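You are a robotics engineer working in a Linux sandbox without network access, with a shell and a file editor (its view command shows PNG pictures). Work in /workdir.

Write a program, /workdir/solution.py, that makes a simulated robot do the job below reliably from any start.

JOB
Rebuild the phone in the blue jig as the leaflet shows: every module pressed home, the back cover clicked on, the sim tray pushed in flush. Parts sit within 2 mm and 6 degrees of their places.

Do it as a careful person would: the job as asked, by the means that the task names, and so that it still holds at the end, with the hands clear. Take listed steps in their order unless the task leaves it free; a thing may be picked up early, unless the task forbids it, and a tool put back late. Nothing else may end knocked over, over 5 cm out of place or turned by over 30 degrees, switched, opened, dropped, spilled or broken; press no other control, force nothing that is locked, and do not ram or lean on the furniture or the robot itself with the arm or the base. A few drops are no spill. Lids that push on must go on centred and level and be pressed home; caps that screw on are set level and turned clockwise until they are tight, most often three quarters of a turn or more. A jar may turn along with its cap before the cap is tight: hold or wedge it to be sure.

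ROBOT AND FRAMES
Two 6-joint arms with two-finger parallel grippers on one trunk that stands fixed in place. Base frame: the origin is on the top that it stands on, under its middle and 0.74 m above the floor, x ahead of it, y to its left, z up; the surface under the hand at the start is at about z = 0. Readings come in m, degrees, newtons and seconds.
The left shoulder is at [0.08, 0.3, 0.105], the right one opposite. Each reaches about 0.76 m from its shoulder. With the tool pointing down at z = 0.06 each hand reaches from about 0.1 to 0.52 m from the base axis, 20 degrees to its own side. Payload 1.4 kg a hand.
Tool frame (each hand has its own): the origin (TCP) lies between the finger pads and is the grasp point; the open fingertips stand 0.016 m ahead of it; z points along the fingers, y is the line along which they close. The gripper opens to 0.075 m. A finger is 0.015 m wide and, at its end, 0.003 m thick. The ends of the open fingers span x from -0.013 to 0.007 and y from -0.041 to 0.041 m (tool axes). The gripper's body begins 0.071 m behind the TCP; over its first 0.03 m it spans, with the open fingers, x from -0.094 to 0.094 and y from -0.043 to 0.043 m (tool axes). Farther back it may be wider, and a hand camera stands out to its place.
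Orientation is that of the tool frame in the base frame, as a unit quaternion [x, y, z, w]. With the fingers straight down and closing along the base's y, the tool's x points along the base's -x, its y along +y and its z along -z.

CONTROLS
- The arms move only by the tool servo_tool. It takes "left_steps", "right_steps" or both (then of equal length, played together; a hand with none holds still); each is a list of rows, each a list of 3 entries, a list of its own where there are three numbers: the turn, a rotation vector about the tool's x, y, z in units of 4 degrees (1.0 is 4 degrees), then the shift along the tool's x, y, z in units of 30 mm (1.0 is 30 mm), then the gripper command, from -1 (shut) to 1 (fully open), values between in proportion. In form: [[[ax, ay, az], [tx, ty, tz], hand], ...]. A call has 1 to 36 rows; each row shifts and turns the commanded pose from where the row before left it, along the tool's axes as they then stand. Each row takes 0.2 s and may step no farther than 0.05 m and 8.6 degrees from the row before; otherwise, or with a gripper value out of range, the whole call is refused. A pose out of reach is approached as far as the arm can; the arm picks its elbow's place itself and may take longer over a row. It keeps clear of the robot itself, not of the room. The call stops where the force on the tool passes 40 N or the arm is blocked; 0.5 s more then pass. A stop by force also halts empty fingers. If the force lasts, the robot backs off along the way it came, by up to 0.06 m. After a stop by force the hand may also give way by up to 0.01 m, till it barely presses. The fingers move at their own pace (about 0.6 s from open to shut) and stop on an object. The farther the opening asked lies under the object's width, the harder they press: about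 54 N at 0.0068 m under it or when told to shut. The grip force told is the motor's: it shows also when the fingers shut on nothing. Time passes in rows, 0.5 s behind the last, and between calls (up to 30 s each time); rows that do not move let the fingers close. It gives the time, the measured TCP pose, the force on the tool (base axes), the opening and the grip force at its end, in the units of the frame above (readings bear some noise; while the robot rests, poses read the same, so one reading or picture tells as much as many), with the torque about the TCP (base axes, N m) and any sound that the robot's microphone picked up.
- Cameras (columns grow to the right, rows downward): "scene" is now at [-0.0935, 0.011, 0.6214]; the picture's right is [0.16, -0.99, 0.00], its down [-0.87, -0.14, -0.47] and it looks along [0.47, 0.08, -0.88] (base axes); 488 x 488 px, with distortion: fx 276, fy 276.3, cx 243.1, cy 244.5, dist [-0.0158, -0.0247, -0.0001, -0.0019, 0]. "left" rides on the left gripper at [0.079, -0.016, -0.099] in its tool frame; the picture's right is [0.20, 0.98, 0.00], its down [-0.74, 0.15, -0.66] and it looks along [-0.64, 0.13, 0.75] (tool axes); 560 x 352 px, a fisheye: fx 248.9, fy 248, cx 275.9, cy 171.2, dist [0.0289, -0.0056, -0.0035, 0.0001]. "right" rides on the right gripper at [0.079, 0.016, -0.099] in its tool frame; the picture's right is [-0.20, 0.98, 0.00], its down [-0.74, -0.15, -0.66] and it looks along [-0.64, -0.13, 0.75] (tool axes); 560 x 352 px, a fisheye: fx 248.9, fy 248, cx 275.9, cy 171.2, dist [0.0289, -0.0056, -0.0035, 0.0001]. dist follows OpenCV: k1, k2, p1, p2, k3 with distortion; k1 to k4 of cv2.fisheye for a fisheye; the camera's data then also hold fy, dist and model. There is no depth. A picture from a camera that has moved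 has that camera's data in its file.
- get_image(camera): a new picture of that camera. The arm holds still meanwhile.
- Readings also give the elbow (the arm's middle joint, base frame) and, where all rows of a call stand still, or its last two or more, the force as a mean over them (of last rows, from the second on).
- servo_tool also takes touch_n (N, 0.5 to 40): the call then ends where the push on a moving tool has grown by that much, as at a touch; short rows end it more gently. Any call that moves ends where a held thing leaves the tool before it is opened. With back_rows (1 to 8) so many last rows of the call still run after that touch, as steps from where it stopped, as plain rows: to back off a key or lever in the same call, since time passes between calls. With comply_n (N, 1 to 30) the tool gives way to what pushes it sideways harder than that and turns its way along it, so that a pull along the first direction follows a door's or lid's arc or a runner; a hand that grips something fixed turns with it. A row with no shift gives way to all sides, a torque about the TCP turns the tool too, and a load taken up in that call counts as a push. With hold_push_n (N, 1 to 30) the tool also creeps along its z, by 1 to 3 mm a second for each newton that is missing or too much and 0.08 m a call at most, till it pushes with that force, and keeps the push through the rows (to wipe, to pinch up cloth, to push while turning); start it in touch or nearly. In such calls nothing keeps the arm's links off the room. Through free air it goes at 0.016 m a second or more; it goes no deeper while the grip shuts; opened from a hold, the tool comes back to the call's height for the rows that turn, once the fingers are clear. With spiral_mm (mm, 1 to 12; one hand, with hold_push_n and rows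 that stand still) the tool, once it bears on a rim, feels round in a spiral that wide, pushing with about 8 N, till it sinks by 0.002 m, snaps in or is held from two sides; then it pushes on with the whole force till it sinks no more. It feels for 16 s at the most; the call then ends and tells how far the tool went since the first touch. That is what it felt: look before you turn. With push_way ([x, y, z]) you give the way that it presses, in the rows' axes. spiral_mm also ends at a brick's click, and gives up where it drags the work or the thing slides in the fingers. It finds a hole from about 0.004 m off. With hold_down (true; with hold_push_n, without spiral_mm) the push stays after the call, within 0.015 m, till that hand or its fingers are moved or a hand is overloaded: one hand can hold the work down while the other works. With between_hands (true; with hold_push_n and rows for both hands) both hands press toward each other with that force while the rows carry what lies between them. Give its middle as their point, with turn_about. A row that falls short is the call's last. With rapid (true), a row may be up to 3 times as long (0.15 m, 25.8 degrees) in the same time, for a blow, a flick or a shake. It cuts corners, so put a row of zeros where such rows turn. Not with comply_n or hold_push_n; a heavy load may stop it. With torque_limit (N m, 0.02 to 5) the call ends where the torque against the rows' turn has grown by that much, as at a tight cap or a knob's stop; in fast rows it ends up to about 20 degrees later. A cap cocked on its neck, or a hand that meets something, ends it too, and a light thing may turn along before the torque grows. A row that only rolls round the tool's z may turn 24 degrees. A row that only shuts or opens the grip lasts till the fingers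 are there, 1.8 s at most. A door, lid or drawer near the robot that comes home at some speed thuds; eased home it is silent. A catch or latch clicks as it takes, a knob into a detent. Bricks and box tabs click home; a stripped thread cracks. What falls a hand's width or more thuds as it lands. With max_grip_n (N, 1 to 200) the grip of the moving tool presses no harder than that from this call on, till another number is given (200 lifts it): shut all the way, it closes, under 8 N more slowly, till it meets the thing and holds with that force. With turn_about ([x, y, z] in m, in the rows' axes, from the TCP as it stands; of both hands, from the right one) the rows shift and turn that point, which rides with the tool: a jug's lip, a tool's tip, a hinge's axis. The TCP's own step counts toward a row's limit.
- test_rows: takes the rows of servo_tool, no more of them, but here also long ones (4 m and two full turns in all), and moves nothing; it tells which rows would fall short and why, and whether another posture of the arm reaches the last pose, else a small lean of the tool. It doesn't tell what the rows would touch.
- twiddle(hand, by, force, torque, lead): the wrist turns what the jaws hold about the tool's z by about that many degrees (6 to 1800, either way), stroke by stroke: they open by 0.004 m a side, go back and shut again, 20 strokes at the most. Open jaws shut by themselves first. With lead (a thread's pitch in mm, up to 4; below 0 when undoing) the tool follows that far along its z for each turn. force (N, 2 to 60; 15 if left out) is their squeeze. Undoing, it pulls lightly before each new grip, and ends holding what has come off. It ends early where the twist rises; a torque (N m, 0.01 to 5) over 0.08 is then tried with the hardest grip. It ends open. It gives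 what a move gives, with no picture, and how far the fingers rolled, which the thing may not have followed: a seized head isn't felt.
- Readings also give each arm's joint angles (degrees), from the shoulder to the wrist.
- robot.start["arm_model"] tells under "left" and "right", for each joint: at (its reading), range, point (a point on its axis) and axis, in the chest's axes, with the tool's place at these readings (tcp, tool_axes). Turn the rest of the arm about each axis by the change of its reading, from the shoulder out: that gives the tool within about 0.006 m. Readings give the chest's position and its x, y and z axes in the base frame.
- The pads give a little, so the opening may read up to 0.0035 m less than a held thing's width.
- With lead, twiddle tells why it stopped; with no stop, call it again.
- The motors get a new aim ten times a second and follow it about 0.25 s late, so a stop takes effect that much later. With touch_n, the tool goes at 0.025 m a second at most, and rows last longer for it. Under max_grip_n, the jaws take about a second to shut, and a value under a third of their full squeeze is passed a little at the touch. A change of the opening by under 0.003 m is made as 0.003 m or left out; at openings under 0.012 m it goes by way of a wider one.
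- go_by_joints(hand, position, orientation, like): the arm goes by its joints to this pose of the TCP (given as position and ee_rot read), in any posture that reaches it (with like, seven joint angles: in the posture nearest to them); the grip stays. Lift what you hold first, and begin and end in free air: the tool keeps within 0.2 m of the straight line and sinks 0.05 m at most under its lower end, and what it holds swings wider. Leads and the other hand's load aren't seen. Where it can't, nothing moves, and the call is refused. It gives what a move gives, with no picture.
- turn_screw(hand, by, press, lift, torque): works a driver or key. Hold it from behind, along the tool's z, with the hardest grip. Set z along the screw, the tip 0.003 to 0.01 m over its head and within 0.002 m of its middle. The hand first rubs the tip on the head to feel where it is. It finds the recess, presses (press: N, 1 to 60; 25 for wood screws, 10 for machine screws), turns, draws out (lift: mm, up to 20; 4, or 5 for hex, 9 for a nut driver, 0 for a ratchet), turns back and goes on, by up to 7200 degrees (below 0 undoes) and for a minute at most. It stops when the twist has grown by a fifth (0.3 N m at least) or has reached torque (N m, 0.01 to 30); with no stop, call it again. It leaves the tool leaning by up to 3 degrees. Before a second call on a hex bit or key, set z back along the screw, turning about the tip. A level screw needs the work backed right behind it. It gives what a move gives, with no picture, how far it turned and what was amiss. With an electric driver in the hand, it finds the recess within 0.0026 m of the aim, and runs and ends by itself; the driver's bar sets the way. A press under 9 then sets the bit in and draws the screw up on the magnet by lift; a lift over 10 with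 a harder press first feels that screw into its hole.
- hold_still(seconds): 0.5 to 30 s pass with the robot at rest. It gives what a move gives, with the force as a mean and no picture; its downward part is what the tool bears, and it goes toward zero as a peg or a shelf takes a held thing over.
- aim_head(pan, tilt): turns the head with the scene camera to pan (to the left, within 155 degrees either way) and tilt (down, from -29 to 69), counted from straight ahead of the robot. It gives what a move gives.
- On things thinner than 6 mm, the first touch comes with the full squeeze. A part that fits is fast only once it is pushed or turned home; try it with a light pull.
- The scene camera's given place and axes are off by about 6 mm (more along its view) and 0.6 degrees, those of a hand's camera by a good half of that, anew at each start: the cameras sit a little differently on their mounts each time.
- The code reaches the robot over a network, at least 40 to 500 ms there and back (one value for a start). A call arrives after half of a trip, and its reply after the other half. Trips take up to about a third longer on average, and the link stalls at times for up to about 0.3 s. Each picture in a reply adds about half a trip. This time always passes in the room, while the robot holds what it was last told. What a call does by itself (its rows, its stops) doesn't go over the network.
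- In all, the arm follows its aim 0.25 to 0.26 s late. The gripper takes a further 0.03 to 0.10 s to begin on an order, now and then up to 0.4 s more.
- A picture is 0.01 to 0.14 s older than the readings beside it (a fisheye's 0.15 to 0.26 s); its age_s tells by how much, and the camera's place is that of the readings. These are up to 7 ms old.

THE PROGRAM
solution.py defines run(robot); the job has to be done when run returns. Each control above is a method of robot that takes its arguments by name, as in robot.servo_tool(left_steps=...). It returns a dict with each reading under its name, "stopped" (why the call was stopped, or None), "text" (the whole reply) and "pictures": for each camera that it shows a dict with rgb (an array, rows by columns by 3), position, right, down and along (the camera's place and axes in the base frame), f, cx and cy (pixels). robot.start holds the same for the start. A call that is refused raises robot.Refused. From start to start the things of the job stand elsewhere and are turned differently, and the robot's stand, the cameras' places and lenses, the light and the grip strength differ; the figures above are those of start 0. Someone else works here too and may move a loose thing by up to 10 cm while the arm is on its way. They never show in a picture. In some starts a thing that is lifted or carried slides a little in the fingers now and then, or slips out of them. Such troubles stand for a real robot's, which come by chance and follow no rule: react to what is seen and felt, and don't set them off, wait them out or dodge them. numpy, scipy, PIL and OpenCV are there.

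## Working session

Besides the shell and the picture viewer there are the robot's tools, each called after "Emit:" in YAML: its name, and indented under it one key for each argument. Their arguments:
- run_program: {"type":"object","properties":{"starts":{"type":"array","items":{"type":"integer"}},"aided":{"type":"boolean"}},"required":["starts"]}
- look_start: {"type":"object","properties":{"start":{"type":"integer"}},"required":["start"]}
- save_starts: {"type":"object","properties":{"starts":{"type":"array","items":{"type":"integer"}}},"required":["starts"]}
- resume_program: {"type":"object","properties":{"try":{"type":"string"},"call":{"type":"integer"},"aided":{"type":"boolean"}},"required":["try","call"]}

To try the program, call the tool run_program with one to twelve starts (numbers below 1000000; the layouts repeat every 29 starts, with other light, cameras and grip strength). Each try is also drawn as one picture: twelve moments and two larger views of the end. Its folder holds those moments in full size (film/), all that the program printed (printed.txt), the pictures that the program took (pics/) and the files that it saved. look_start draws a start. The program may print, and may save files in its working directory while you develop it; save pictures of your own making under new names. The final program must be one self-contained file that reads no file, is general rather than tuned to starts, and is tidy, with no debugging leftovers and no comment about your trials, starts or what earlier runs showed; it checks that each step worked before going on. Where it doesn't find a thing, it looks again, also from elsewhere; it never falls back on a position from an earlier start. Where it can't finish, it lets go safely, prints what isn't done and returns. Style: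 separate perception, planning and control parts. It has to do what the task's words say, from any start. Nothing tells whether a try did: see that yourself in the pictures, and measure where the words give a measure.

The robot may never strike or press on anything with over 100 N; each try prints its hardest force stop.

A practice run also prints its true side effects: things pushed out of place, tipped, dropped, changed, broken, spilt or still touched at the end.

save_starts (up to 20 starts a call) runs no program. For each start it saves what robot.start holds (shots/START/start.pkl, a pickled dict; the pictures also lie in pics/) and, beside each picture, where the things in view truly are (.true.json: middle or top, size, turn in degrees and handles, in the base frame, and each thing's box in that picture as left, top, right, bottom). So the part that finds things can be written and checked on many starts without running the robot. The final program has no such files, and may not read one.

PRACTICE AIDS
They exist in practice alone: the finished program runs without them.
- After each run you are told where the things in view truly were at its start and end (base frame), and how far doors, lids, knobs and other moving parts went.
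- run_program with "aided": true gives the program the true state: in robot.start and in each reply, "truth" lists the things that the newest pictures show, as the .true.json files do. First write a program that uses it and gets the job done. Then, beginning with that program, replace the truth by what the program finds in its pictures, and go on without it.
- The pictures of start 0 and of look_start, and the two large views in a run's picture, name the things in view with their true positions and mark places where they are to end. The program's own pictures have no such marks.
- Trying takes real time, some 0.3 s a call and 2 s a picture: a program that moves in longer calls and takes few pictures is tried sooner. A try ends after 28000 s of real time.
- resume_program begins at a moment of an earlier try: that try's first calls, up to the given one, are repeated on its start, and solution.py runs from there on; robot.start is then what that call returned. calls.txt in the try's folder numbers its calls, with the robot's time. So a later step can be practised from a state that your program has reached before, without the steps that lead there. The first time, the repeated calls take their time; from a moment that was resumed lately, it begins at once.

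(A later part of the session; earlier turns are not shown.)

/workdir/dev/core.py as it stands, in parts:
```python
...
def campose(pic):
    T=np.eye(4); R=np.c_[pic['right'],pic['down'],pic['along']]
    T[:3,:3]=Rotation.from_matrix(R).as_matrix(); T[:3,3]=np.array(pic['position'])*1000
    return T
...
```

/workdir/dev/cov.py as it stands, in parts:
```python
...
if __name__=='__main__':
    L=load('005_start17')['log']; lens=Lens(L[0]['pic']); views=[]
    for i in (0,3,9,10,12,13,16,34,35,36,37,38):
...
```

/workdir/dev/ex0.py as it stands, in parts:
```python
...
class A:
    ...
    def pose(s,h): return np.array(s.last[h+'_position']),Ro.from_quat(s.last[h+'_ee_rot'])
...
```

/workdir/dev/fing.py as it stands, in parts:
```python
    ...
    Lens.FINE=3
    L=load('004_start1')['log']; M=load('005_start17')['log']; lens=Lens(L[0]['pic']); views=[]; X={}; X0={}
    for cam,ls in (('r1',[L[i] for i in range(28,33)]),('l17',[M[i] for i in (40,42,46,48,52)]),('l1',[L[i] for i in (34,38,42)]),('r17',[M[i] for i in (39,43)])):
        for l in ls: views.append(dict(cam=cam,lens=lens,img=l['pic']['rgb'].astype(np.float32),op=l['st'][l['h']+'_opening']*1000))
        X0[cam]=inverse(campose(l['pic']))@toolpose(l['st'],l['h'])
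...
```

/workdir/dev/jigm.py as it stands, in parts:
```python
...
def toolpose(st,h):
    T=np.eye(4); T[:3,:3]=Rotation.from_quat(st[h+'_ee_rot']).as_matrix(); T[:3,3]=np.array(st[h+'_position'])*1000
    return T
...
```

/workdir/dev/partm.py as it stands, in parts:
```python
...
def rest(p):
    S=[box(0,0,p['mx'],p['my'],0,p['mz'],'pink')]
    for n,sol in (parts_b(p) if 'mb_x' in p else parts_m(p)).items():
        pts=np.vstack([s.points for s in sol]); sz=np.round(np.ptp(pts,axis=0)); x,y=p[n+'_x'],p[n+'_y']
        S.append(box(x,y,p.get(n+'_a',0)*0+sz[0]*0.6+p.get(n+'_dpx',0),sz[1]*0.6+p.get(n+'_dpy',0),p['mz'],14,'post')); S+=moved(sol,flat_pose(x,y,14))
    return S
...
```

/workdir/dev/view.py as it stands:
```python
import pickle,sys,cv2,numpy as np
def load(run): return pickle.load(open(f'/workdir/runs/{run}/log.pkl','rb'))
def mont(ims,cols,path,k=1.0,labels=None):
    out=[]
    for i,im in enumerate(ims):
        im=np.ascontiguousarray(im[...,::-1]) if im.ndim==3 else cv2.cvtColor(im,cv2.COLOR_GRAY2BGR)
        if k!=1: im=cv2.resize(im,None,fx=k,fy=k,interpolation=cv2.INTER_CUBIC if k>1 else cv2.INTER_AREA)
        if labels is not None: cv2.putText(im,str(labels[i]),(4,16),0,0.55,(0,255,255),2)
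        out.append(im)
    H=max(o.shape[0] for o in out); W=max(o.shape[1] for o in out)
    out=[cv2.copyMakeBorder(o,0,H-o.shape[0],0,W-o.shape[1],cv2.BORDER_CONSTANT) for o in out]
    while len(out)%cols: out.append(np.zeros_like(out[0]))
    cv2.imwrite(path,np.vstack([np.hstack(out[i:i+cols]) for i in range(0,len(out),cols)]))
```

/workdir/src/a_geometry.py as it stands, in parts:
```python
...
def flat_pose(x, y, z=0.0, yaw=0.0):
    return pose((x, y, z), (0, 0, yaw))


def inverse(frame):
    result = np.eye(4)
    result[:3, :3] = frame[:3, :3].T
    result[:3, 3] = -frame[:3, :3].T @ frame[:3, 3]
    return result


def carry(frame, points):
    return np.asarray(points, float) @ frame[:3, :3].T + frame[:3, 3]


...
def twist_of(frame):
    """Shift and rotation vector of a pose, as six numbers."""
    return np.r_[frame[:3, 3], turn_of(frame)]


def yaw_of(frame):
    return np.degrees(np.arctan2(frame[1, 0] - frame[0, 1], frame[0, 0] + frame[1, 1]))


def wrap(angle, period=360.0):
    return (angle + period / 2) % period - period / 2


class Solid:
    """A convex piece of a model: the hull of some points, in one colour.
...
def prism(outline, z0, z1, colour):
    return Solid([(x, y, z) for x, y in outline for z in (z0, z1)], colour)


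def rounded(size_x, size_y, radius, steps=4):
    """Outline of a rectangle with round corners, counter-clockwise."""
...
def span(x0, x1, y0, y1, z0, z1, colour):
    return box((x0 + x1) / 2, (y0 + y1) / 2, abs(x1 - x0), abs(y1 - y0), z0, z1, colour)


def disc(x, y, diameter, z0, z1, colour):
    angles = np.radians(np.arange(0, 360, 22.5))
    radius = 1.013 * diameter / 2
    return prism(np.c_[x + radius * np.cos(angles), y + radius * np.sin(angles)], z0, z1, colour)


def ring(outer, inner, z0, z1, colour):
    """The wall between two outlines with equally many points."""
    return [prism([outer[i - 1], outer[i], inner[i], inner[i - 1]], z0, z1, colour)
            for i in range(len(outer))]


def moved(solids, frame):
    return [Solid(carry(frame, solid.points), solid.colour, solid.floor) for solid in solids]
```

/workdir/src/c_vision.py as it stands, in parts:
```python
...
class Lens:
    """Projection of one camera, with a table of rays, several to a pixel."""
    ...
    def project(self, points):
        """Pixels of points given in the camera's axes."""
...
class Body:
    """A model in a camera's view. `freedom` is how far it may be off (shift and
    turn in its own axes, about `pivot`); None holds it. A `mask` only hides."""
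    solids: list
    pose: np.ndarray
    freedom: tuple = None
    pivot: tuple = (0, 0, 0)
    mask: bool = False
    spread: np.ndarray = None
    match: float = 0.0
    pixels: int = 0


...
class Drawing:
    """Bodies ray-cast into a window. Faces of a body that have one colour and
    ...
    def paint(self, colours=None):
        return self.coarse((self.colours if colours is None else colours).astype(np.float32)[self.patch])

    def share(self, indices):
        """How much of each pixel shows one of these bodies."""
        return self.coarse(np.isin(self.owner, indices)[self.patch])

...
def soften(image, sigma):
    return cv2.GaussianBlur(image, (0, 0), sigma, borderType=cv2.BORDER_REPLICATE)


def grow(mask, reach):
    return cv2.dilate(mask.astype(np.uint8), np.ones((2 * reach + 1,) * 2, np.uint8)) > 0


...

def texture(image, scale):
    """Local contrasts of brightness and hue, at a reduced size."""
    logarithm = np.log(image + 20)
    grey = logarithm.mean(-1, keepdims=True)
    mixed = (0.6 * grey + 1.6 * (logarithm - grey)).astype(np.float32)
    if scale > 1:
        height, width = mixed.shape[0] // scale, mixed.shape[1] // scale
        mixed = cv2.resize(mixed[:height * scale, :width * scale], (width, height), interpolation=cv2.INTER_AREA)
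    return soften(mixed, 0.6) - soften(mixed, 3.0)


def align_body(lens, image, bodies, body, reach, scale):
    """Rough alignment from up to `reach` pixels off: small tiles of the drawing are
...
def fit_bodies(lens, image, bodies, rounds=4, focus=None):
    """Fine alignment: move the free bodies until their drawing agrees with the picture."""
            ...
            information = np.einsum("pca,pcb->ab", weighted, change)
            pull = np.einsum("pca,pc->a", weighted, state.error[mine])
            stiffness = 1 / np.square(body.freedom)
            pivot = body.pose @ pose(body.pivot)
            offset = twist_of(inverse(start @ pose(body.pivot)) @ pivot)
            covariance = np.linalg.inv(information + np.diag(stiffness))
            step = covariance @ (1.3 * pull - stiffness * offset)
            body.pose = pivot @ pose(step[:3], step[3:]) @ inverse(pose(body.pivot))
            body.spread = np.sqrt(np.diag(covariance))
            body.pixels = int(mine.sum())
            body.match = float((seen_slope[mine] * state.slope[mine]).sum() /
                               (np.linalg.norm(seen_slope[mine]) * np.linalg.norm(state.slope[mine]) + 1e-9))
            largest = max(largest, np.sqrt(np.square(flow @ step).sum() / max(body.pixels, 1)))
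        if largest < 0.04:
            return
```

View /tmp/a.png

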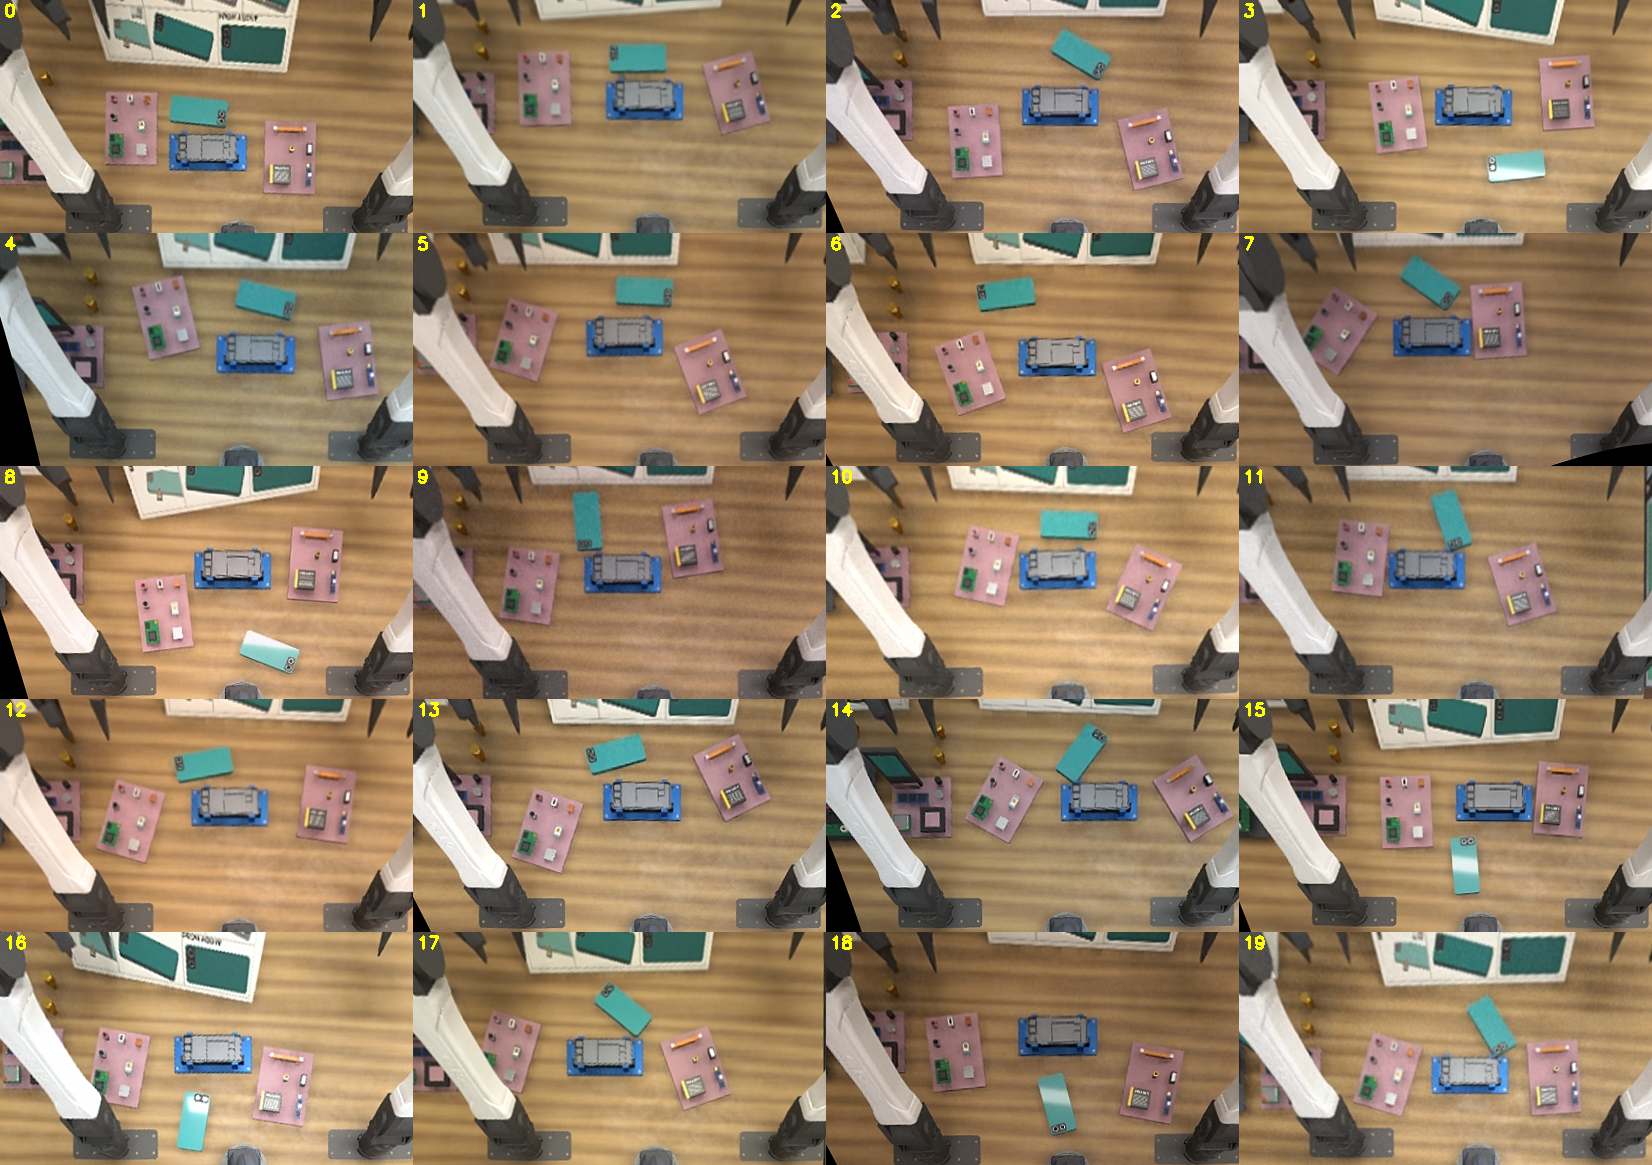

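```bash
cd /workdir && python - <<'E'
import pickle
print(pickle.load(open('dev/jv6.pkl','rb'))[0])
E
cat > src/b_models.py <<'E'


# ----------------------------------------------------------------------------
# Models of the things. Each has its origin in the middle of its underside and,
# once built in, its axes along the jig's: y toward the phone's camera end.
# ----------------------------------------------------------------------------

COLOURS = {
    "table": (185, 150, 100), "finger": (62, 60, 58), "blue": (55, 125, 215), "pad": (62, 62, 62),
    "screw": (205, 205, 205), "case": (165, 165, 165), "deck": (150, 152, 156), "rib": (62, 62, 64),
    "slot": (15, 15, 15), "pink": (200, 155, 170), "post": (170, 130, 140), "green": (40, 125, 70),
    "navy": (70, 95, 170), "chip": (65, 65, 68), "die": (100, 100, 108), "gold": (220, 175, 60),
    "steel": (200, 200, 202), "copper": (215, 125, 65), "white": (225, 225, 215), "black": (55, 55, 55),
    "red": (190, 55, 50), "glass": (50, 52, 65), "yellow": (240, 200, 60), "orange": (230, 140, 40),
    "teal": (65, 165, 160), "print": (130, 130, 130),
}

POST_TOP = 14.0
DECK = 28.0
POCKETS = [  # middle, size and floor
    (-5.5, -12.3, 43.5, 47.9, 25.4), (0, -57.1, 54.2, 12.1, 25.4), (-14, -43.7, 26.3, 12.7, 25.4),
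    (6.4, -43.7, 12.7, 12.7, 25.5), (18.6, 55.1, 14.7, 14.4, 24.6), (1.9, 55.1, 13.4, 13.3, 25.1),
    (-16.6, 55, 18.2, 11.2, 25.2)]


def jig_solids():
    solids = [box(0, 0, 83.5, 180.2, 0, 5.7, "blue"), box(0, 0, 51.9, 144.5, 5.7, 22, "pad")]
    for a in (1, -1):
        solids.append(span(-16, 16, 66.6 * a, 72.2 * a, 5.7, 26.9, "blue"))
        for b in (1, -1):
            solids += [disc(34.2 * a, 82.4 * b, 5.6, 5.7, 7.5, "screw"),
                       span(30.6 * a, 36.1 * a, 44.2 * b, 58.2 * b, 5.7, 26.9, "blue")]
    outer, inner = rounded(56.75, 128.75, 3.75, 3), rounded(55, 127, 2.85, 3)
    solids += [box(0, 0, 60, 132, 22.4, DECK - 0.07, "case", 5.4), prism(inner, 26, DECK, "deck")]
    for x, y, size_x, size_y, _ in POCKETS:
        low, high = rounded(size_x, size_y, 0) + (x, y), rounded(size_x + 2.15, size_y + 2.15, 0) + (x, y)
        solids.append(Solid([(*p, DECK - 0.7) for p in low] + [(*p, DECK + 0.02) for p in high], "rib", "deck"))
    for x, y, size_x, size_y, floor in POCKETS:
        solids.append(Solid(box(x, y, size_x, size_y, floor, DECK - 0.68, "rib").points, "rib", "deck"))
    solids += ring(outer, inner, 25, 30, "rib")
    solids += [box(0, y, 55.2, 1.24, 27, 29.05, "rib") for y in (46.35, 12.2)]
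    return solids + [span(-30.03, -29, 20.7, 37.5, 25.2, 27.15, "slot")]


def finger_solids(opening, margin=0.0):
    """Both fingers in the tip's axes: the tool's, moved to the middle of the fingertips' edge."""
    sections = [(0, -6, 6, -0.14, 2.7), (-26.2, -30.3, 5.7, 0.83, 7.56), (-66, -56, 5.9, 3.25, 24.1)]
    corners = [[(x, opening / 2 + y, z + margin) for x in (back - margin, front + margin)
                for y in (inner - margin, outer + margin)] for z, back, front, inner, outer in sections]
    return [Solid(np.array(lower + upper) * (1, side, 1), "finger")
            for side in (1, -1) for lower, upper in zip(corners, corners[1:])]


TIP_IN_TOOL = pose((-1.2, 0, 16))
TIP_LENGTH = 12.0
WIDEST = 75.0
PALM = [span(-30, 9, -80, 80, -96, -62, "finger")]


@dataclass(eq=False)
class Part:
    """`grips` are ways to hold it: the axis across which the fingers close, the place of the
    fingertips' middle, and the width there. `post` is its stand's place and size on its rest."""
    name: str
    solids: list
    rest: str
    post: tuple
    seat: tuple
    grips: list

    def __post_init__(self):
        points = np.vstack([solid.points for solid in self.solids])
        self.size = np.ptp(points, axis=0)


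def camera_solids(side, barrel, glass, colour):
    return [box(0, 0, side, side, 0, 5.1, "steel"), disc(0, 0, barrel, 1, 7.8, colour), disc(0, 0, glass, 1, 7.9, "glass")]


PORT_BOARD = Part(
    "port board",
    [box(0, 0, 53.7, 11.5, 0, 1.35, "navy"), box(22.3, 2.2, 7.6, 6.3, 0.5, 2.3, "gold"),
     box(11, 0, 6, 7.9, 0.5, 4.3, "chip"), box(0, -1.5, 8.4, 7.4, 0.5, 4.2, "steel"),
     box(-17.1, 0, 11.9, 7.9, 0.5, 4.3, "chip")],
    "module rest", (-45.1, -42.1, 34.6, 7.6), (0, -57.1, 25.4), [("y", (0, 0, 0), 11)])
MAIN_BOARD = Part(
    "main board",
    [box(0, 0, 53.7, 32.1, 0, 1.6, "green"), box(-10, 0, 23, 19, 1, 3.65, "chip"), box(-10, 0, 12.1, 12.2, 1, 3.75, "die"),
     box(15, 8, 13.8, 9.9, 1, 3.55, "chip"), box(22.3, -11.2, 6.6, 6, 1, 1.9, "gold")],
    "board rest", (-45, 30, 37.3, 23), (0, 29.3, DECK), [("y", (0, 0, 0), 32)])
RADIO_SHIELD = Part(
    "radio shield",
    [box(0, 0, 16.8, 12.9, 0, 2.8, "copper", 1.5)] + [box(x, 0, 1.1, 1.1, 1, 2.83, "black") for x in (-4, 4)],
    "board rest", (60.1, -40.1, 10.4, 8.2), (15, 37.3, 29.5), [("y", (0, 0, 0.5), 13), ("x", (0, 0, 0.5), 17)])
SHIELD_PLATE = Part(
    "shield plate",
    [box(0, 0, 26.1, 22.1, 0, 3, "steel", 1.5)] +
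    [box(x, y, 1.1, 1.1, 1, 3.03, "black") for x in (-8, 0, 8) for y in (-6, 6)],
    "board rest", (-55, -28.2, 17.2, 14.7), (-10, 29.3, 29.5), [("y", (0, 0, 0.5), 22)])
EARPIECE = Part(
    "earpiece", [box(0, 0, 17.1, 9.9, 0, 6, "white", 0.8), box(0, 0, 12.8, 4.8, 1, 6.05, "chip")],
    "board rest", (60.2, -2.1, 11.4, 7.2), (-16.6, 55, 25.2), [("y", (0, 0, 3), 10)])
SMALL_CAMERA = Part(
    "small camera", camera_solids(11.5, 10.1, 5.75, "red"),
    "board rest", (60.2, 36, 7.7, 7.9), (1.9, 55.1, 25.1), [("y", (0, 0, 3), 12)])
LARGE_CAMERA = Part(
    "large camera", camera_solids(12.5, 10.9, 6.7, "black"),
    "board rest", (18, 36, 8.6, 8.3), (18.6, 55.1, 24.6), [("y", (0, 0, 3), 13)])
MOTOR = Part(
    "vibration motor", [disc(0, 0, 11.3, 0, 5.7, "gold"), disc(0, 0, 7, 1, 5.8, "chip")],
    "module rest", (14.1, -2, 7.6, 7.5), (6.4, -43.7, 25.5), [("x", (0, 0, 3), 11.5), ("y", (0, 0, 3), 11.5)])
LOUDSPEAKER = Part(
    "loudspeaker", [box(0, 0, 25.7, 11.9, 0, 6.4, "black", 1), box(0, 0, 18.3, 8.3, 1, 6.5, "steel")],
    "module rest", (14.1, -42.1, 17.8, 7.7), (-14, -43.7, 25.4), [("y", (0, 0, 3), 12)])
BATTERY = Part(
    "battery", [span(-21.25, 21.25, -23.6, 17.4, 0, 6, "chip"), span(-21.25, 21.25, 17.4, 23.6, 0, 6, "yellow")],
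    "module rest", (-46.1, 24.2, 28, 33), (-5.5, -12.3, 25.4), [("x", (0, 0, 3), 42.5), ("y", (0, 0, 3), 47)])
LINK_STRIP = Part(
    "link strip",
    [box(0, 0, 8.4, 76, 0, 2.25, "orange")] + [box(0, y, 7.9, 7.7, 2.25, 4.6, "steel") for y in (-34.2, 34.2)],
    "module rest", (60.3, 4, 5.4, 47.4), (22.3, -18, 29), [("x", (0, 0, 0), 8)])
BACK_COVER = Part(
    "back cover",
    [box(0, 0, 59.5, 132, 0, 7.6, "teal", 5.7), box(10.6, 54.7, 33.8, 18.2, 1, 7.7, "black", 4.7),
     disc(18.9, 54.7, 12.1, 1, 7.8, "steel"), disc(2.5, 54.7, 10.8, 1, 7.8, "steel"),
     disc(18.9, 54.7, 9.4, 1, 7.85, "glass"), disc(2.5, 54.7, 8.35, 1, 7.85, "glass")],
    None, None, (0, 0, DECK), [("x", (0, 0, 2.5), 60)])
SIM_TRAY = Part(
    "sim tray",
    [span(-12.6, 15.1, -8.05, 8.05, 0, 1.45, "steel"), span(-15.1, -12.6, -8, 8, 0, 1.75, "teal"),
     span(-8, 7.8, -5.5, 5.5, 0.5, 1.55, "white"), span(-2.8, 6.3, -3.85, 3.85, 0.5, 1.6, "gold")],
    "board rest", (2, -28.2, 19.8, 11.5), (-15, 29.1, 25.4), [("y", (-9, 0, -1), 16)])

LEAFLET_ORDER = [PORT_BOARD, MAIN_BOARD, RADIO_SHIELD, SHIELD_PLATE, EARPIECE, SMALL_CAMERA, LARGE_CAMERA,
                 MOTOR, LOUDSPEAKER, BATTERY, LINK_STRIP, BACK_COVER, SIM_TRAY]


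def rest_solids(name):
    return [box(0, 0, 170, 120, 0, 5.4, "pink")] + [
        box(*part.post, 5.4, POST_TOP, "post") for part in LEAFLET_ORDER if part.rest == name]


FIXTURES = {"jig": jig_solids(), "board rest": rest_solids("board rest"), "module rest": rest_solids("module rest")}
E
cat > src/d_search.py <<'E'


def camera_pose(picture):
    """Where a picture says that its camera was."""
    result = np.eye(4)
    result[:3, :3] = Rotation.from_matrix(np.c_[picture["right"], picture["down"], picture["along"]]).as_matrix()
    result[:3, 3] = np.multiply(picture["position"], 1000)
    return result


def top_view(lens, image, camera, area, height, cell):
    """The picture laid onto a level plane: rows run along y, columns along x."""
    x, y = np.meshgrid(np.arange(area[0], area[1], cell), np.arange(area[2], area[3], cell))
    points = carry(inverse(camera), np.stack([x, y, np.full(x.shape, height)], -1))
    pixels = lens.project(points).astype(np.float32)
    inside = cv2.remap(lens.usable.astype(np.uint8), pixels, None, cv2.INTER_NEAREST) * (points[..., 2] > 0)
    return cv2.remap(image, pixels, None, cv2.INTER_LINEAR, borderMode=cv2.BORDER_REPLICATE), inside > 0, pixels


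def top_drawing(solids, cell):
    """A model seen from straight above, in the layout of `top_view`, and where it has features."""
    radius = max(np.linalg.norm(solid.points[:, :2], axis=1).max() for solid in solids)
    half, distance = int(radius / cell) + 6, 5000.0
    lens = Lens({"f": distance / cell, "fy": distance / cell, "cx": half, "cy": half, "dist": np.zeros(5),
                 "model": "plain", "rgb": np.empty((2 * half + 1, 2 * half + 1))})
    drawing = Drawing(lens, [Body(solids, pose((0, 0, distance), (180, 0, 0)))], (slice(0, 2 * half + 1),) * 2)
    return drawing.paint()[::-1], grow(drawing.share([0])[::-1] > 0, 3)


def propose_places(lens, image, camera, solids, area, height, cell, count):
    """Likeliest places (x, y, yaw) of a model lying level in an area, best first."""
    drawn, outline = top_drawing(solids, cell)
    half = len(drawn) // 2
    wider = np.add(area, np.multiply([-1, 1, -1, 1], half * cell))
    seen, inside, _ = top_view(lens, image, camera, wider, height, cell)
    seen, drawn = texture(seen, 1, 6.0) * inside[..., None], texture(drawn, 1, 6.0) * outline[..., None]
    energy, own = (seen ** 2).sum(-1), (drawn ** 2).sum()
    yaws = np.linspace(-180, 180, 4 * max(6, half // 2), endpoint=False)
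    scores = []
    for yaw in yaws:
        turn = cv2.getRotationMatrix2D((half, half), -yaw, 1)
        tile, shape = (cv2.warpAffine(layer, turn, outline.shape) for layer in (drawn, outline.astype(np.float32)))
        power = cv2.matchTemplate(energy, shape, cv2.TM_CCORR).clip(0)
        scores.append(cv2.matchTemplate(seen, tile, cv2.TM_CCORR) / np.sqrt(own * (power + 0.2 * own)))
    scores, places, near = np.array(scores), [], max(2, half // 4)
    for _ in range(count):
        turn, row, column = np.unravel_index(scores.argmax(), scores.shape)
        places.append((area[0] + column * cell, area[2] + row * cell, yaws[turn], scores.max()))
        scores[abs(wrap(yaws - yaws[turn])) < 50, max(row - near, 0):row + near, max(column - near, 0):column + near] = -1
    return places
E
python - <<'E'
import re
s=open('/workdir/src/c_vision.py').read()
s=s.replace('def texture(image, scale):','def texture(image, scale, reach=3.0):').replace('soften(mixed, 3.0)','soften(mixed, reach)')
s=s.replace('    spread: np.ndarray = None','    covariance: np.ndarray = None').replace('body.spread = np.sqrt(np.diag(covariance))','body.covariance = covariance')
open('/workdir/src/c_vision.py','w').write(s)
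E
cat > dev/t16.py <<'E'
from core import *
import json
out={}
for s in range(20):
    st=pickle.load(open(f'/workdir/shots/{s}/start.pkl','rb')); p=st['pictures']['scene']
    lens=Lens(p); cam=camera_pose(p); img=p['rgb'].astype(np.float32); t=time.time(); line=[]
    for n,z in (('jig',16),('board rest',8),('module rest',8),('cover',8)):
        S=BACK_COVER.solids if n=='cover' else FIXTURES[n]+[x for q in LEAFLET_ORDER if q.rest==n for x in moved(q.solids,flat_pose(*q.post[:2],14))]
        pl=propose_places(lens,img,cam,S,(40,600,-450,500),z,3,3)
        res=[]
        for x,y,yaw,sc in pl:
            b=Body(S,inverse(cam)@flat_pose(x,y,0,yaw),(8,8,.5,.1,.1,5)); align_body(lens,img,[b],b,5,1); fit_bodies(lens,img,[b],5); T=cam@b.pose
            res.append((sc,b.match,T[0,3],T[1,3],yaw_of(T)))
        out[s,n]=res[0][2:]
        line.append('(%4d,%4d,%4d) '%res[0][2:]+' '.join('%.2f/%.2f'%r[:2] for r in res[:2]))
    print(s,' | '.join(line),'%.1f'%(time.time()-t),flush=True)
pickle.dump(out,open('layouts.pkl','wb'))
E
cd dev && OMP_NUM_THREADS=1 python t16.py 2>&1 | tail -n 22
```

```text
{'bx': 83.47, 'by': 180.25, 'bz': 5.29, 'sx': 34.18, 'sy': 82.42, 'sd': 5.61, 'sz': 7.13, 'px': 51.88, 'py': 144.57, 'pz': 21.55, 'cx0': 30.57, 'cx1': 36.06, 'cy': 51.22, 'cw': 14.01, 'cz': 26.46, 'ey0': 66.65, 'ey1': 72.23, 'ew': 32.11, 'ez': 26.49, 'fr': 5.37, 'fz': 27.5, 'deck': 27.57, 'rim_o': 1.63, 'rim_i': 2.51, 'rimz': 29.57, 'fw': 59.92, 'fl': 132, 'lead': 1.08, 'y1': 46.35, 'y2': 12.2, 'h1': 28.62, 'w1': 1.24, 'ty': 29.13, 'tw': 16.8, 'tz0': 24.78, 'tz1': 26.72, 'btx': -5.5, 'bty': -12.3, 'btl': 43.47, 'btw': 47.95, 'btz': 24.96, 'pox': 0.01, 'poy': -57.13, 'pol': 54.18, 'pow': 12.09, 'poz': 25.01, 'spx': -13.99, 'spy': -43.7, 'spl': 26.25, 'spw': 12.76, 'spz': 25.03,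 'mox': 6.38, 'moy': -43.68, 'mol': 12.68, 'mow': 12.73, 'moz': 25.07, 'lcx': 18.64, 'lcy': 55.14, 'lcl': 14.8, 'lcw': 14.37, 'lcz': 24.14, 'scx': 1.89, 'scy': 55.11, 'scl': 13.4, 'scw': 13.29, 'scz': 24.67, 'epx': -16.65, 'epy': 55.02, 'epl': 18.17, 'epw': 11.25, 'epz': 24.81, 'cham': 0.69}
0 ( 209,  77,   0) 0.63/0.86 0.63/0.78 | ( 264, 257,   0) 0.65/0.85 0.27/0.25 | ( 196,-113,  -1) 0.53/0.84 0.28/0.51 | ( 303,  99, 173) 0.77/0.88 0.67/0.86 3.9
1 ( 329,  22,   0) 0.59/0.89 0.59/0.84 | ( 357, 256,   1) 0.66/0.91 0.29/0.36 | ( 348,-192,  15) 0.52/0.87 0.29/0.59 | ( 426,  38,   0) 0.74/0.93 0.64/0.90 3.9
2 ( 315,  16,   0) 0.60/0.86 0.60/0.78 | ( 235, 215,   3) 0.68/0.88 0.31/0.28 | ( 215,-194,  13) 0.47/0.85 0.28/0.55 | ( 436, -32, 148) 0.74/0.89 0.65/0.87 4.0
3 ( 315,  15,   0) 0.59/0.87 0.59/0.81 | ( 296, 192,   7) 0.65/0.88 0.34/0.62 | ( 348,-201,   3) 0.58/0.88 0.28/0.48 | ( 173, -83,   5) 0.50/0.85 0.43/0.82 3.9
4 ( 280, -33,   0) 0.63/0.89 0.63/0.81 | ( 364, 175,  13) 0.66/0.87 0.37/0.64 | ( 265,-249,   7) 0.49/0.82 0.28/0.57 | ( 406, -56, 166) 0.73/0.89 0.63/0.88 3.9
5 ( 320,  69,   0) 0.59/0.88 0.59/0.82 | ( 314, 305, -16) 0.60/0.85 0.28/0.48 | ( 239,-130,  20) 0.48/0.89 0.27/0.57 | ( 426,  22, 177) 0.74/0.93 0.64/0.90 3.9
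6 ( 274,  23,   0) 0.61/0.87 0.61/0.81 | ( 237, 227,  19) 0.68/0.89 0.30/0.28 | ( 195,-161,  17) 0.46/0.84 0.29/0.51 | ( 420, 143,   7) 0.76/0.90 0.65/0.87 4.0
7 ( 320, 112,   0) 0.62/0.87 0.62/0.80 | ( 334, 336, -33) 0.52/0.79 0.26/0.46 | ( 359, -42,   3) 0.50/0.84 0.26/0.53 | ( 446, 116, 144) 0.74/0.90 0.64/0.87 4.1
8 ( 321,  20,   0) 0.58/0.87 0.58/0.78 | ( 220, 180,   6) 0.65/0.86 0.32/0.48 | ( 334,-172,  -4) 0.53/0.83 0.28/0.54 | ( 129, -65, 158) 0.55/0.84 0.50/0.81 4.1
9 ( 312,  73,   0) 0.59/0.88 0.59/0.80 | ( 284, 291,  -8) 0.62/0.86 0.28/0.30 | ( 395, -89,   9) 0.55/0.86 0.32/0.51 | ( 435, 155,  93) 0.77/0.87 0.68/0.81 4.0
10 ( 321,  22,   0) 0.58/0.88 0.58/0.82 | ( 331, 188, -11) 0.64/0.90 0.33/0.52 | ( 281,-179, -24) 0.54/0.85 0.28/0.59 | ( 425,  -3, 178) 0.75/0.91 0.65/0.90 4.1
11 ( 321, 125,   0) 0.55/0.83 0.55/0.77 | ( 349, 279,  -5) 0.58/0.86 0.29/0.49 | ( 288, -97,  17) 0.51/0.85 0.26/0.58 | ( 437,  67, 109) 0.76/0.85 0.65/0.81 4.1
12 ( 311,  26,   0) 0.59/0.89 0.59/0.82 | ( 279, 258, -16) 0.63/0.90 0.28/0.32 | ( 319,-199,  -7) 0.52/0.86 0.28/0.37 | ( 410,  88,  10) 0.75/0.93 0.65/0.90 4.0
13 ( 324,  28,   0) 0.59/0.86 0.59/0.78 | ( 256, 248, -18) 0.66/0.85 0.27/0.26 | ( 380,-181,  26) 0.53/0.82 0.26/0.51 | ( 434,  90,  15) 0.73/0.88 0.62/0.85 4.1
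14 ( 324, -74,   0) 0.56/0.82 0.56/0.73 | ( 329, 147, -28) 0.64/0.83 0.28/0.26 | ( 332,-294,  31) 0.49/0.80 0.28/0.35 | ( 437, -33,-126) 0.73/0.81 0.64/0.78 4.1
15 ( 322, -33,   0) 0.56/0.83 0.56/0.77 | ( 300, 172,   2) 0.65/0.86 0.34/0.56 | ( 330,-188,  -4) 0.49/0.82 0.28/0.51 | ( 175,  35, -84) 0.64/0.82 0.55/0.78 4.1
16 ( 278,  65,   0) 0.59/0.86 0.59/0.78 | ( 246, 286, -10) 0.56/0.72 0.24/0.47 | ( 203, -98,  -8) 0.42/0.80 0.26/0.46 | ( 121, 111, -98) 0.66/0.83 0.59/0.65 4.1
17 ( 272, 115,   0) 0.58/0.86 0.58/0.77 | ( 283, 344, -15) 0.37/0.61 0.23/0.51 | ( 246, -96,  19) 0.47/0.86 0.28/0.49 | ( 383,  73, -39) 0.76/0.89 0.67/0.86 4.2
18 ( 319,  22,   0) 0.60/0.85 0.59/0.79 | ( 281, 261,   6) 0.63/0.80 0.27/0.23 | ( 210,-197, -10) 0.50/0.79 0.26/0.49 | ( 160,  23, 104) 0.63/0.78 0.54/0.66 4.2
19 ( 230,  23,   0) 0.62/0.85 0.62/0.77 | ( 230, 216, -16) 0.65/0.88 0.26/0.31 | ( 223,-172,   4) 0.48/0.85 0.28/0.57 | ( 343, -26, 121) 0.72/0.83 0.61/0.79 4.1
```

```bash
cd /workdir && cat > dev/t17.py <<'E'
from jigm import *
HID=[span(-30,9,-80,80,-96,-60,"finger")]
def fitf(lens,img,T,op,coarse=True):
    b=Body(finger_solids(op),T.copy(),(5,5,5,.3,.3,.3),(0,0,-10)); h=Body(HID,T,mask=True); m=[]
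    if coarse:
        for r,k in ((24,2),(6,1)): m.append(align_body(lens,img,[b,h],b,r,k)); h.pose=b.pose
    for _ in range(2): fit_bodies(lens,img,[b,h],5); h.pose=b.pose
    return b,m
for run,idx in (('004_start1',list(range(0,16,3))+list(range(28,33))+list(range(34,54,4))),('005_start17',[0,3,6,10,14,18,34,37,40,42,46,52])):
    L=load(run)['log']; lens=Lens(L[0]['pic'])
    for i in idx:
        l=L[i]; T=inverse(campose(l['pic']))@toolpose(l['st'],l['h'])@TIP_IN_TOOL; op=l['st'][l['h']+'_opening']*1000
        if i==idx[0] or l['h']!=h: T0=T
        h=l['h']; t=time.time()
        b,m=fitf(lens,l['pic']['rgb'].astype(np.float32),T0,op)
        print(run[:3],i,h,op,np.array(m),twist_of(inverse(T0)@b.pose),'%.2f'%b.match,np.sqrt(np.diag(b.covariance)),'%.1f'%(time.time()-t))
E
cd dev && OMP_NUM_THREADS=1 python t17.py 2>&1 | tail -n 32
```

```text
004 0 right 75.0 [0.6  0.57] [-4.65 -1.35  9.51  0.13  0.22  0.16] 0.90 [0.08 0.05 0.14 0.09 0.1  0.14] 0.5
004 3 right 75.0 [0.61 0.56] [-4.57 -1.34  9.46  0.11  0.29  0.14] 0.91 [0.07 0.05 0.13 0.09 0.09 0.14] 0.5
004 6 right 75.0 [0.63 0.62] [-4.64 -1.4   9.67  0.2   0.36  0.22] 0.89 [0.06 0.03 0.11 0.08 0.09 0.11] 0.5
004 9 right 75.0 [0.65 0.65] [-4.59 -1.44  9.72  0.08  0.35  0.02] 0.92 [0.07 0.04 0.11 0.08 0.1  0.12] 0.5
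004 12 right 75.0 [0.75 0.71] [-4.59 -1.42  9.72  0.07  0.35  0.06] 0.96 [0.06 0.03 0.11 0.08 0.08 0.12] 0.4
004 15 right 75.0 [0.54 0.55] [-4.75 -1.43  9.62  0.16  0.19  0.08] 0.88 [0.07 0.04 0.12 0.09 0.1  0.14] 0.5
004 28 right 75.0 [0.76 0.71] [-4.62 -1.4   9.67  0.16  0.34  0.17] 0.96 [0.06 0.03 0.1  0.08 0.08 0.12] 0.5
004 29 right 60.0 [0.75 0.69] [-4.71 -1.42  9.92  0.21  0.42  0.33] 0.94 [0.07 0.03 0.13 0.07 0.09 0.12] 0.5
004 30 right 45.0 [0.72 0.65] [-4.5  -1.42  9.56  0.1   0.47  0.14] 0.91 [0.1  0.04 0.2  0.07 0.1  0.13] 0.5
004 31 right 30.0 [0.73 0.69] [-4.21 -1.44  8.89  0.03  0.32 -0.41] 0.93 [0.14 0.05 0.26 0.06 0.11 0.12] 0.5
004 32 right 15.0 [0.73 0.69] [-3.93 -1.28  8.34  0.04  0.24 -0.23] 0.94 [0.22 0.07 0.37 0.05 0.11 0.12] 0.5
004 34 left 75.0 [0.69 0.66] [ 0.41 -4.56  2.58  0.35  0.1  -0.14] 0.90 [0.07 0.04 0.12 0.1  0.1  0.14] 0.4
004 38 left 75.0 [0.69 0.67] [ 0.49 -4.53  2.29  0.48  0.04  0.04] 0.90 [0.06 0.04 0.1  0.08 0.09 0.11] 0.5
004 42 left 75.0 [0.77 0.73] [ 0.39 -4.61  2.42  0.31  0.03 -0.22] 0.96 [0.05 0.03 0.09 0.08 0.08 0.12] 0.4
004 46 left 75.0 [0.65 0.64] [ 0.51 -4.55  2.39  0.57  0.02  0.13] 0.92 [0.06 0.03 0.1  0.08 0.09 0.12] 0.4
004 50 left 75.0 [0.5  0.52] [ 0.34 -4.49  2.48  0.46 -0.06  0.04] 0.88 [0.06 0.04 0.11 0.09 0.09 0.13] 0.5
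005 0 left 75.0 [0.59 0.56] [ 2.63 -4.52 -6.99  0.36  0.1  -0.47] 0.94 [0.06 0.05 0.09 0.08 0.08 0.14] 0.5
005 3 left 75.0 [0.55 0.53] [ 2.59 -4.44 -7.09  0.42 -0.01 -0.28] 0.90 [0.05 0.03 0.09 0.07 0.08 0.1 ] 0.5
005 6 left 75.0 [0.48 0.46] [ 2.67 -4.42 -7.15  0.47  0.09 -0.2 ] 0.86 [0.06 0.04 0.1  0.06 0.09 0.1 ] 0.6
005 10 left 75.0 [0.58 0.61] [ 2.59 -4.44 -7.22  0.37 -0.02 -0.3 ] 0.95 [0.05 0.03 0.08 0.07 0.07 0.11] 0.5
005 14 left 75.0 [0.68 0.61] [ 2.73 -4.38 -7.28  0.53  0.04 -0.01] 0.92 [0.05 0.03 0.09 0.07 0.08 0.11] 0.4
005 18 left 75.0 [0.69 0.6 ] [ 2.64 -4.5  -7.18  0.27  0.13 -0.54] 0.92 [0.05 0.04 0.11 0.08 0.08 0.13] 0.6
005 34 left 75.0 [0.56 0.53] [ 2.62 -4.47 -6.92  0.25  0.17 -0.52] 0.86 [0.07 0.05 0.14 0.11 0.11 0.17] 0.6
005 37 left 75.0 [0.5  0.41] [ 2.64 -4.47 -7.33  0.52 -0.06 -0.19] 0.91 [0.07 0.04 0.1  0.07 0.09 0.11] 0.5
005 40 left 75.0 [0.67 0.62] [ 2.62 -4.42 -7.04  0.42  0.05 -0.22] 0.92 [0.05 0.03 0.08 0.08 0.09 0.11] 0.5
005 42 left 22.8 [0.71 0.63] [ 3.07 -4.49 -7.57  0.5   0.24 -0.14] 0.94 [0.12 0.03 0.2  0.04 0.09 0.1 ] 0.4
005 46 left 38.0 [0.53 0.49] [ 2.63 -4.4  -7.02  0.5   0.08 -0.08] 0.90 [0.1  0.04 0.17 0.06 0.1  0.1 ] 0.4
005 52 left 44.699999999999996 [0.64 0.59] [ 2.76 -4.5  -7.18  0.58  0.21 -0.17] 0.92 [0.07 0.02 0.13 0.06 0.09 0.11] 0.5
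```

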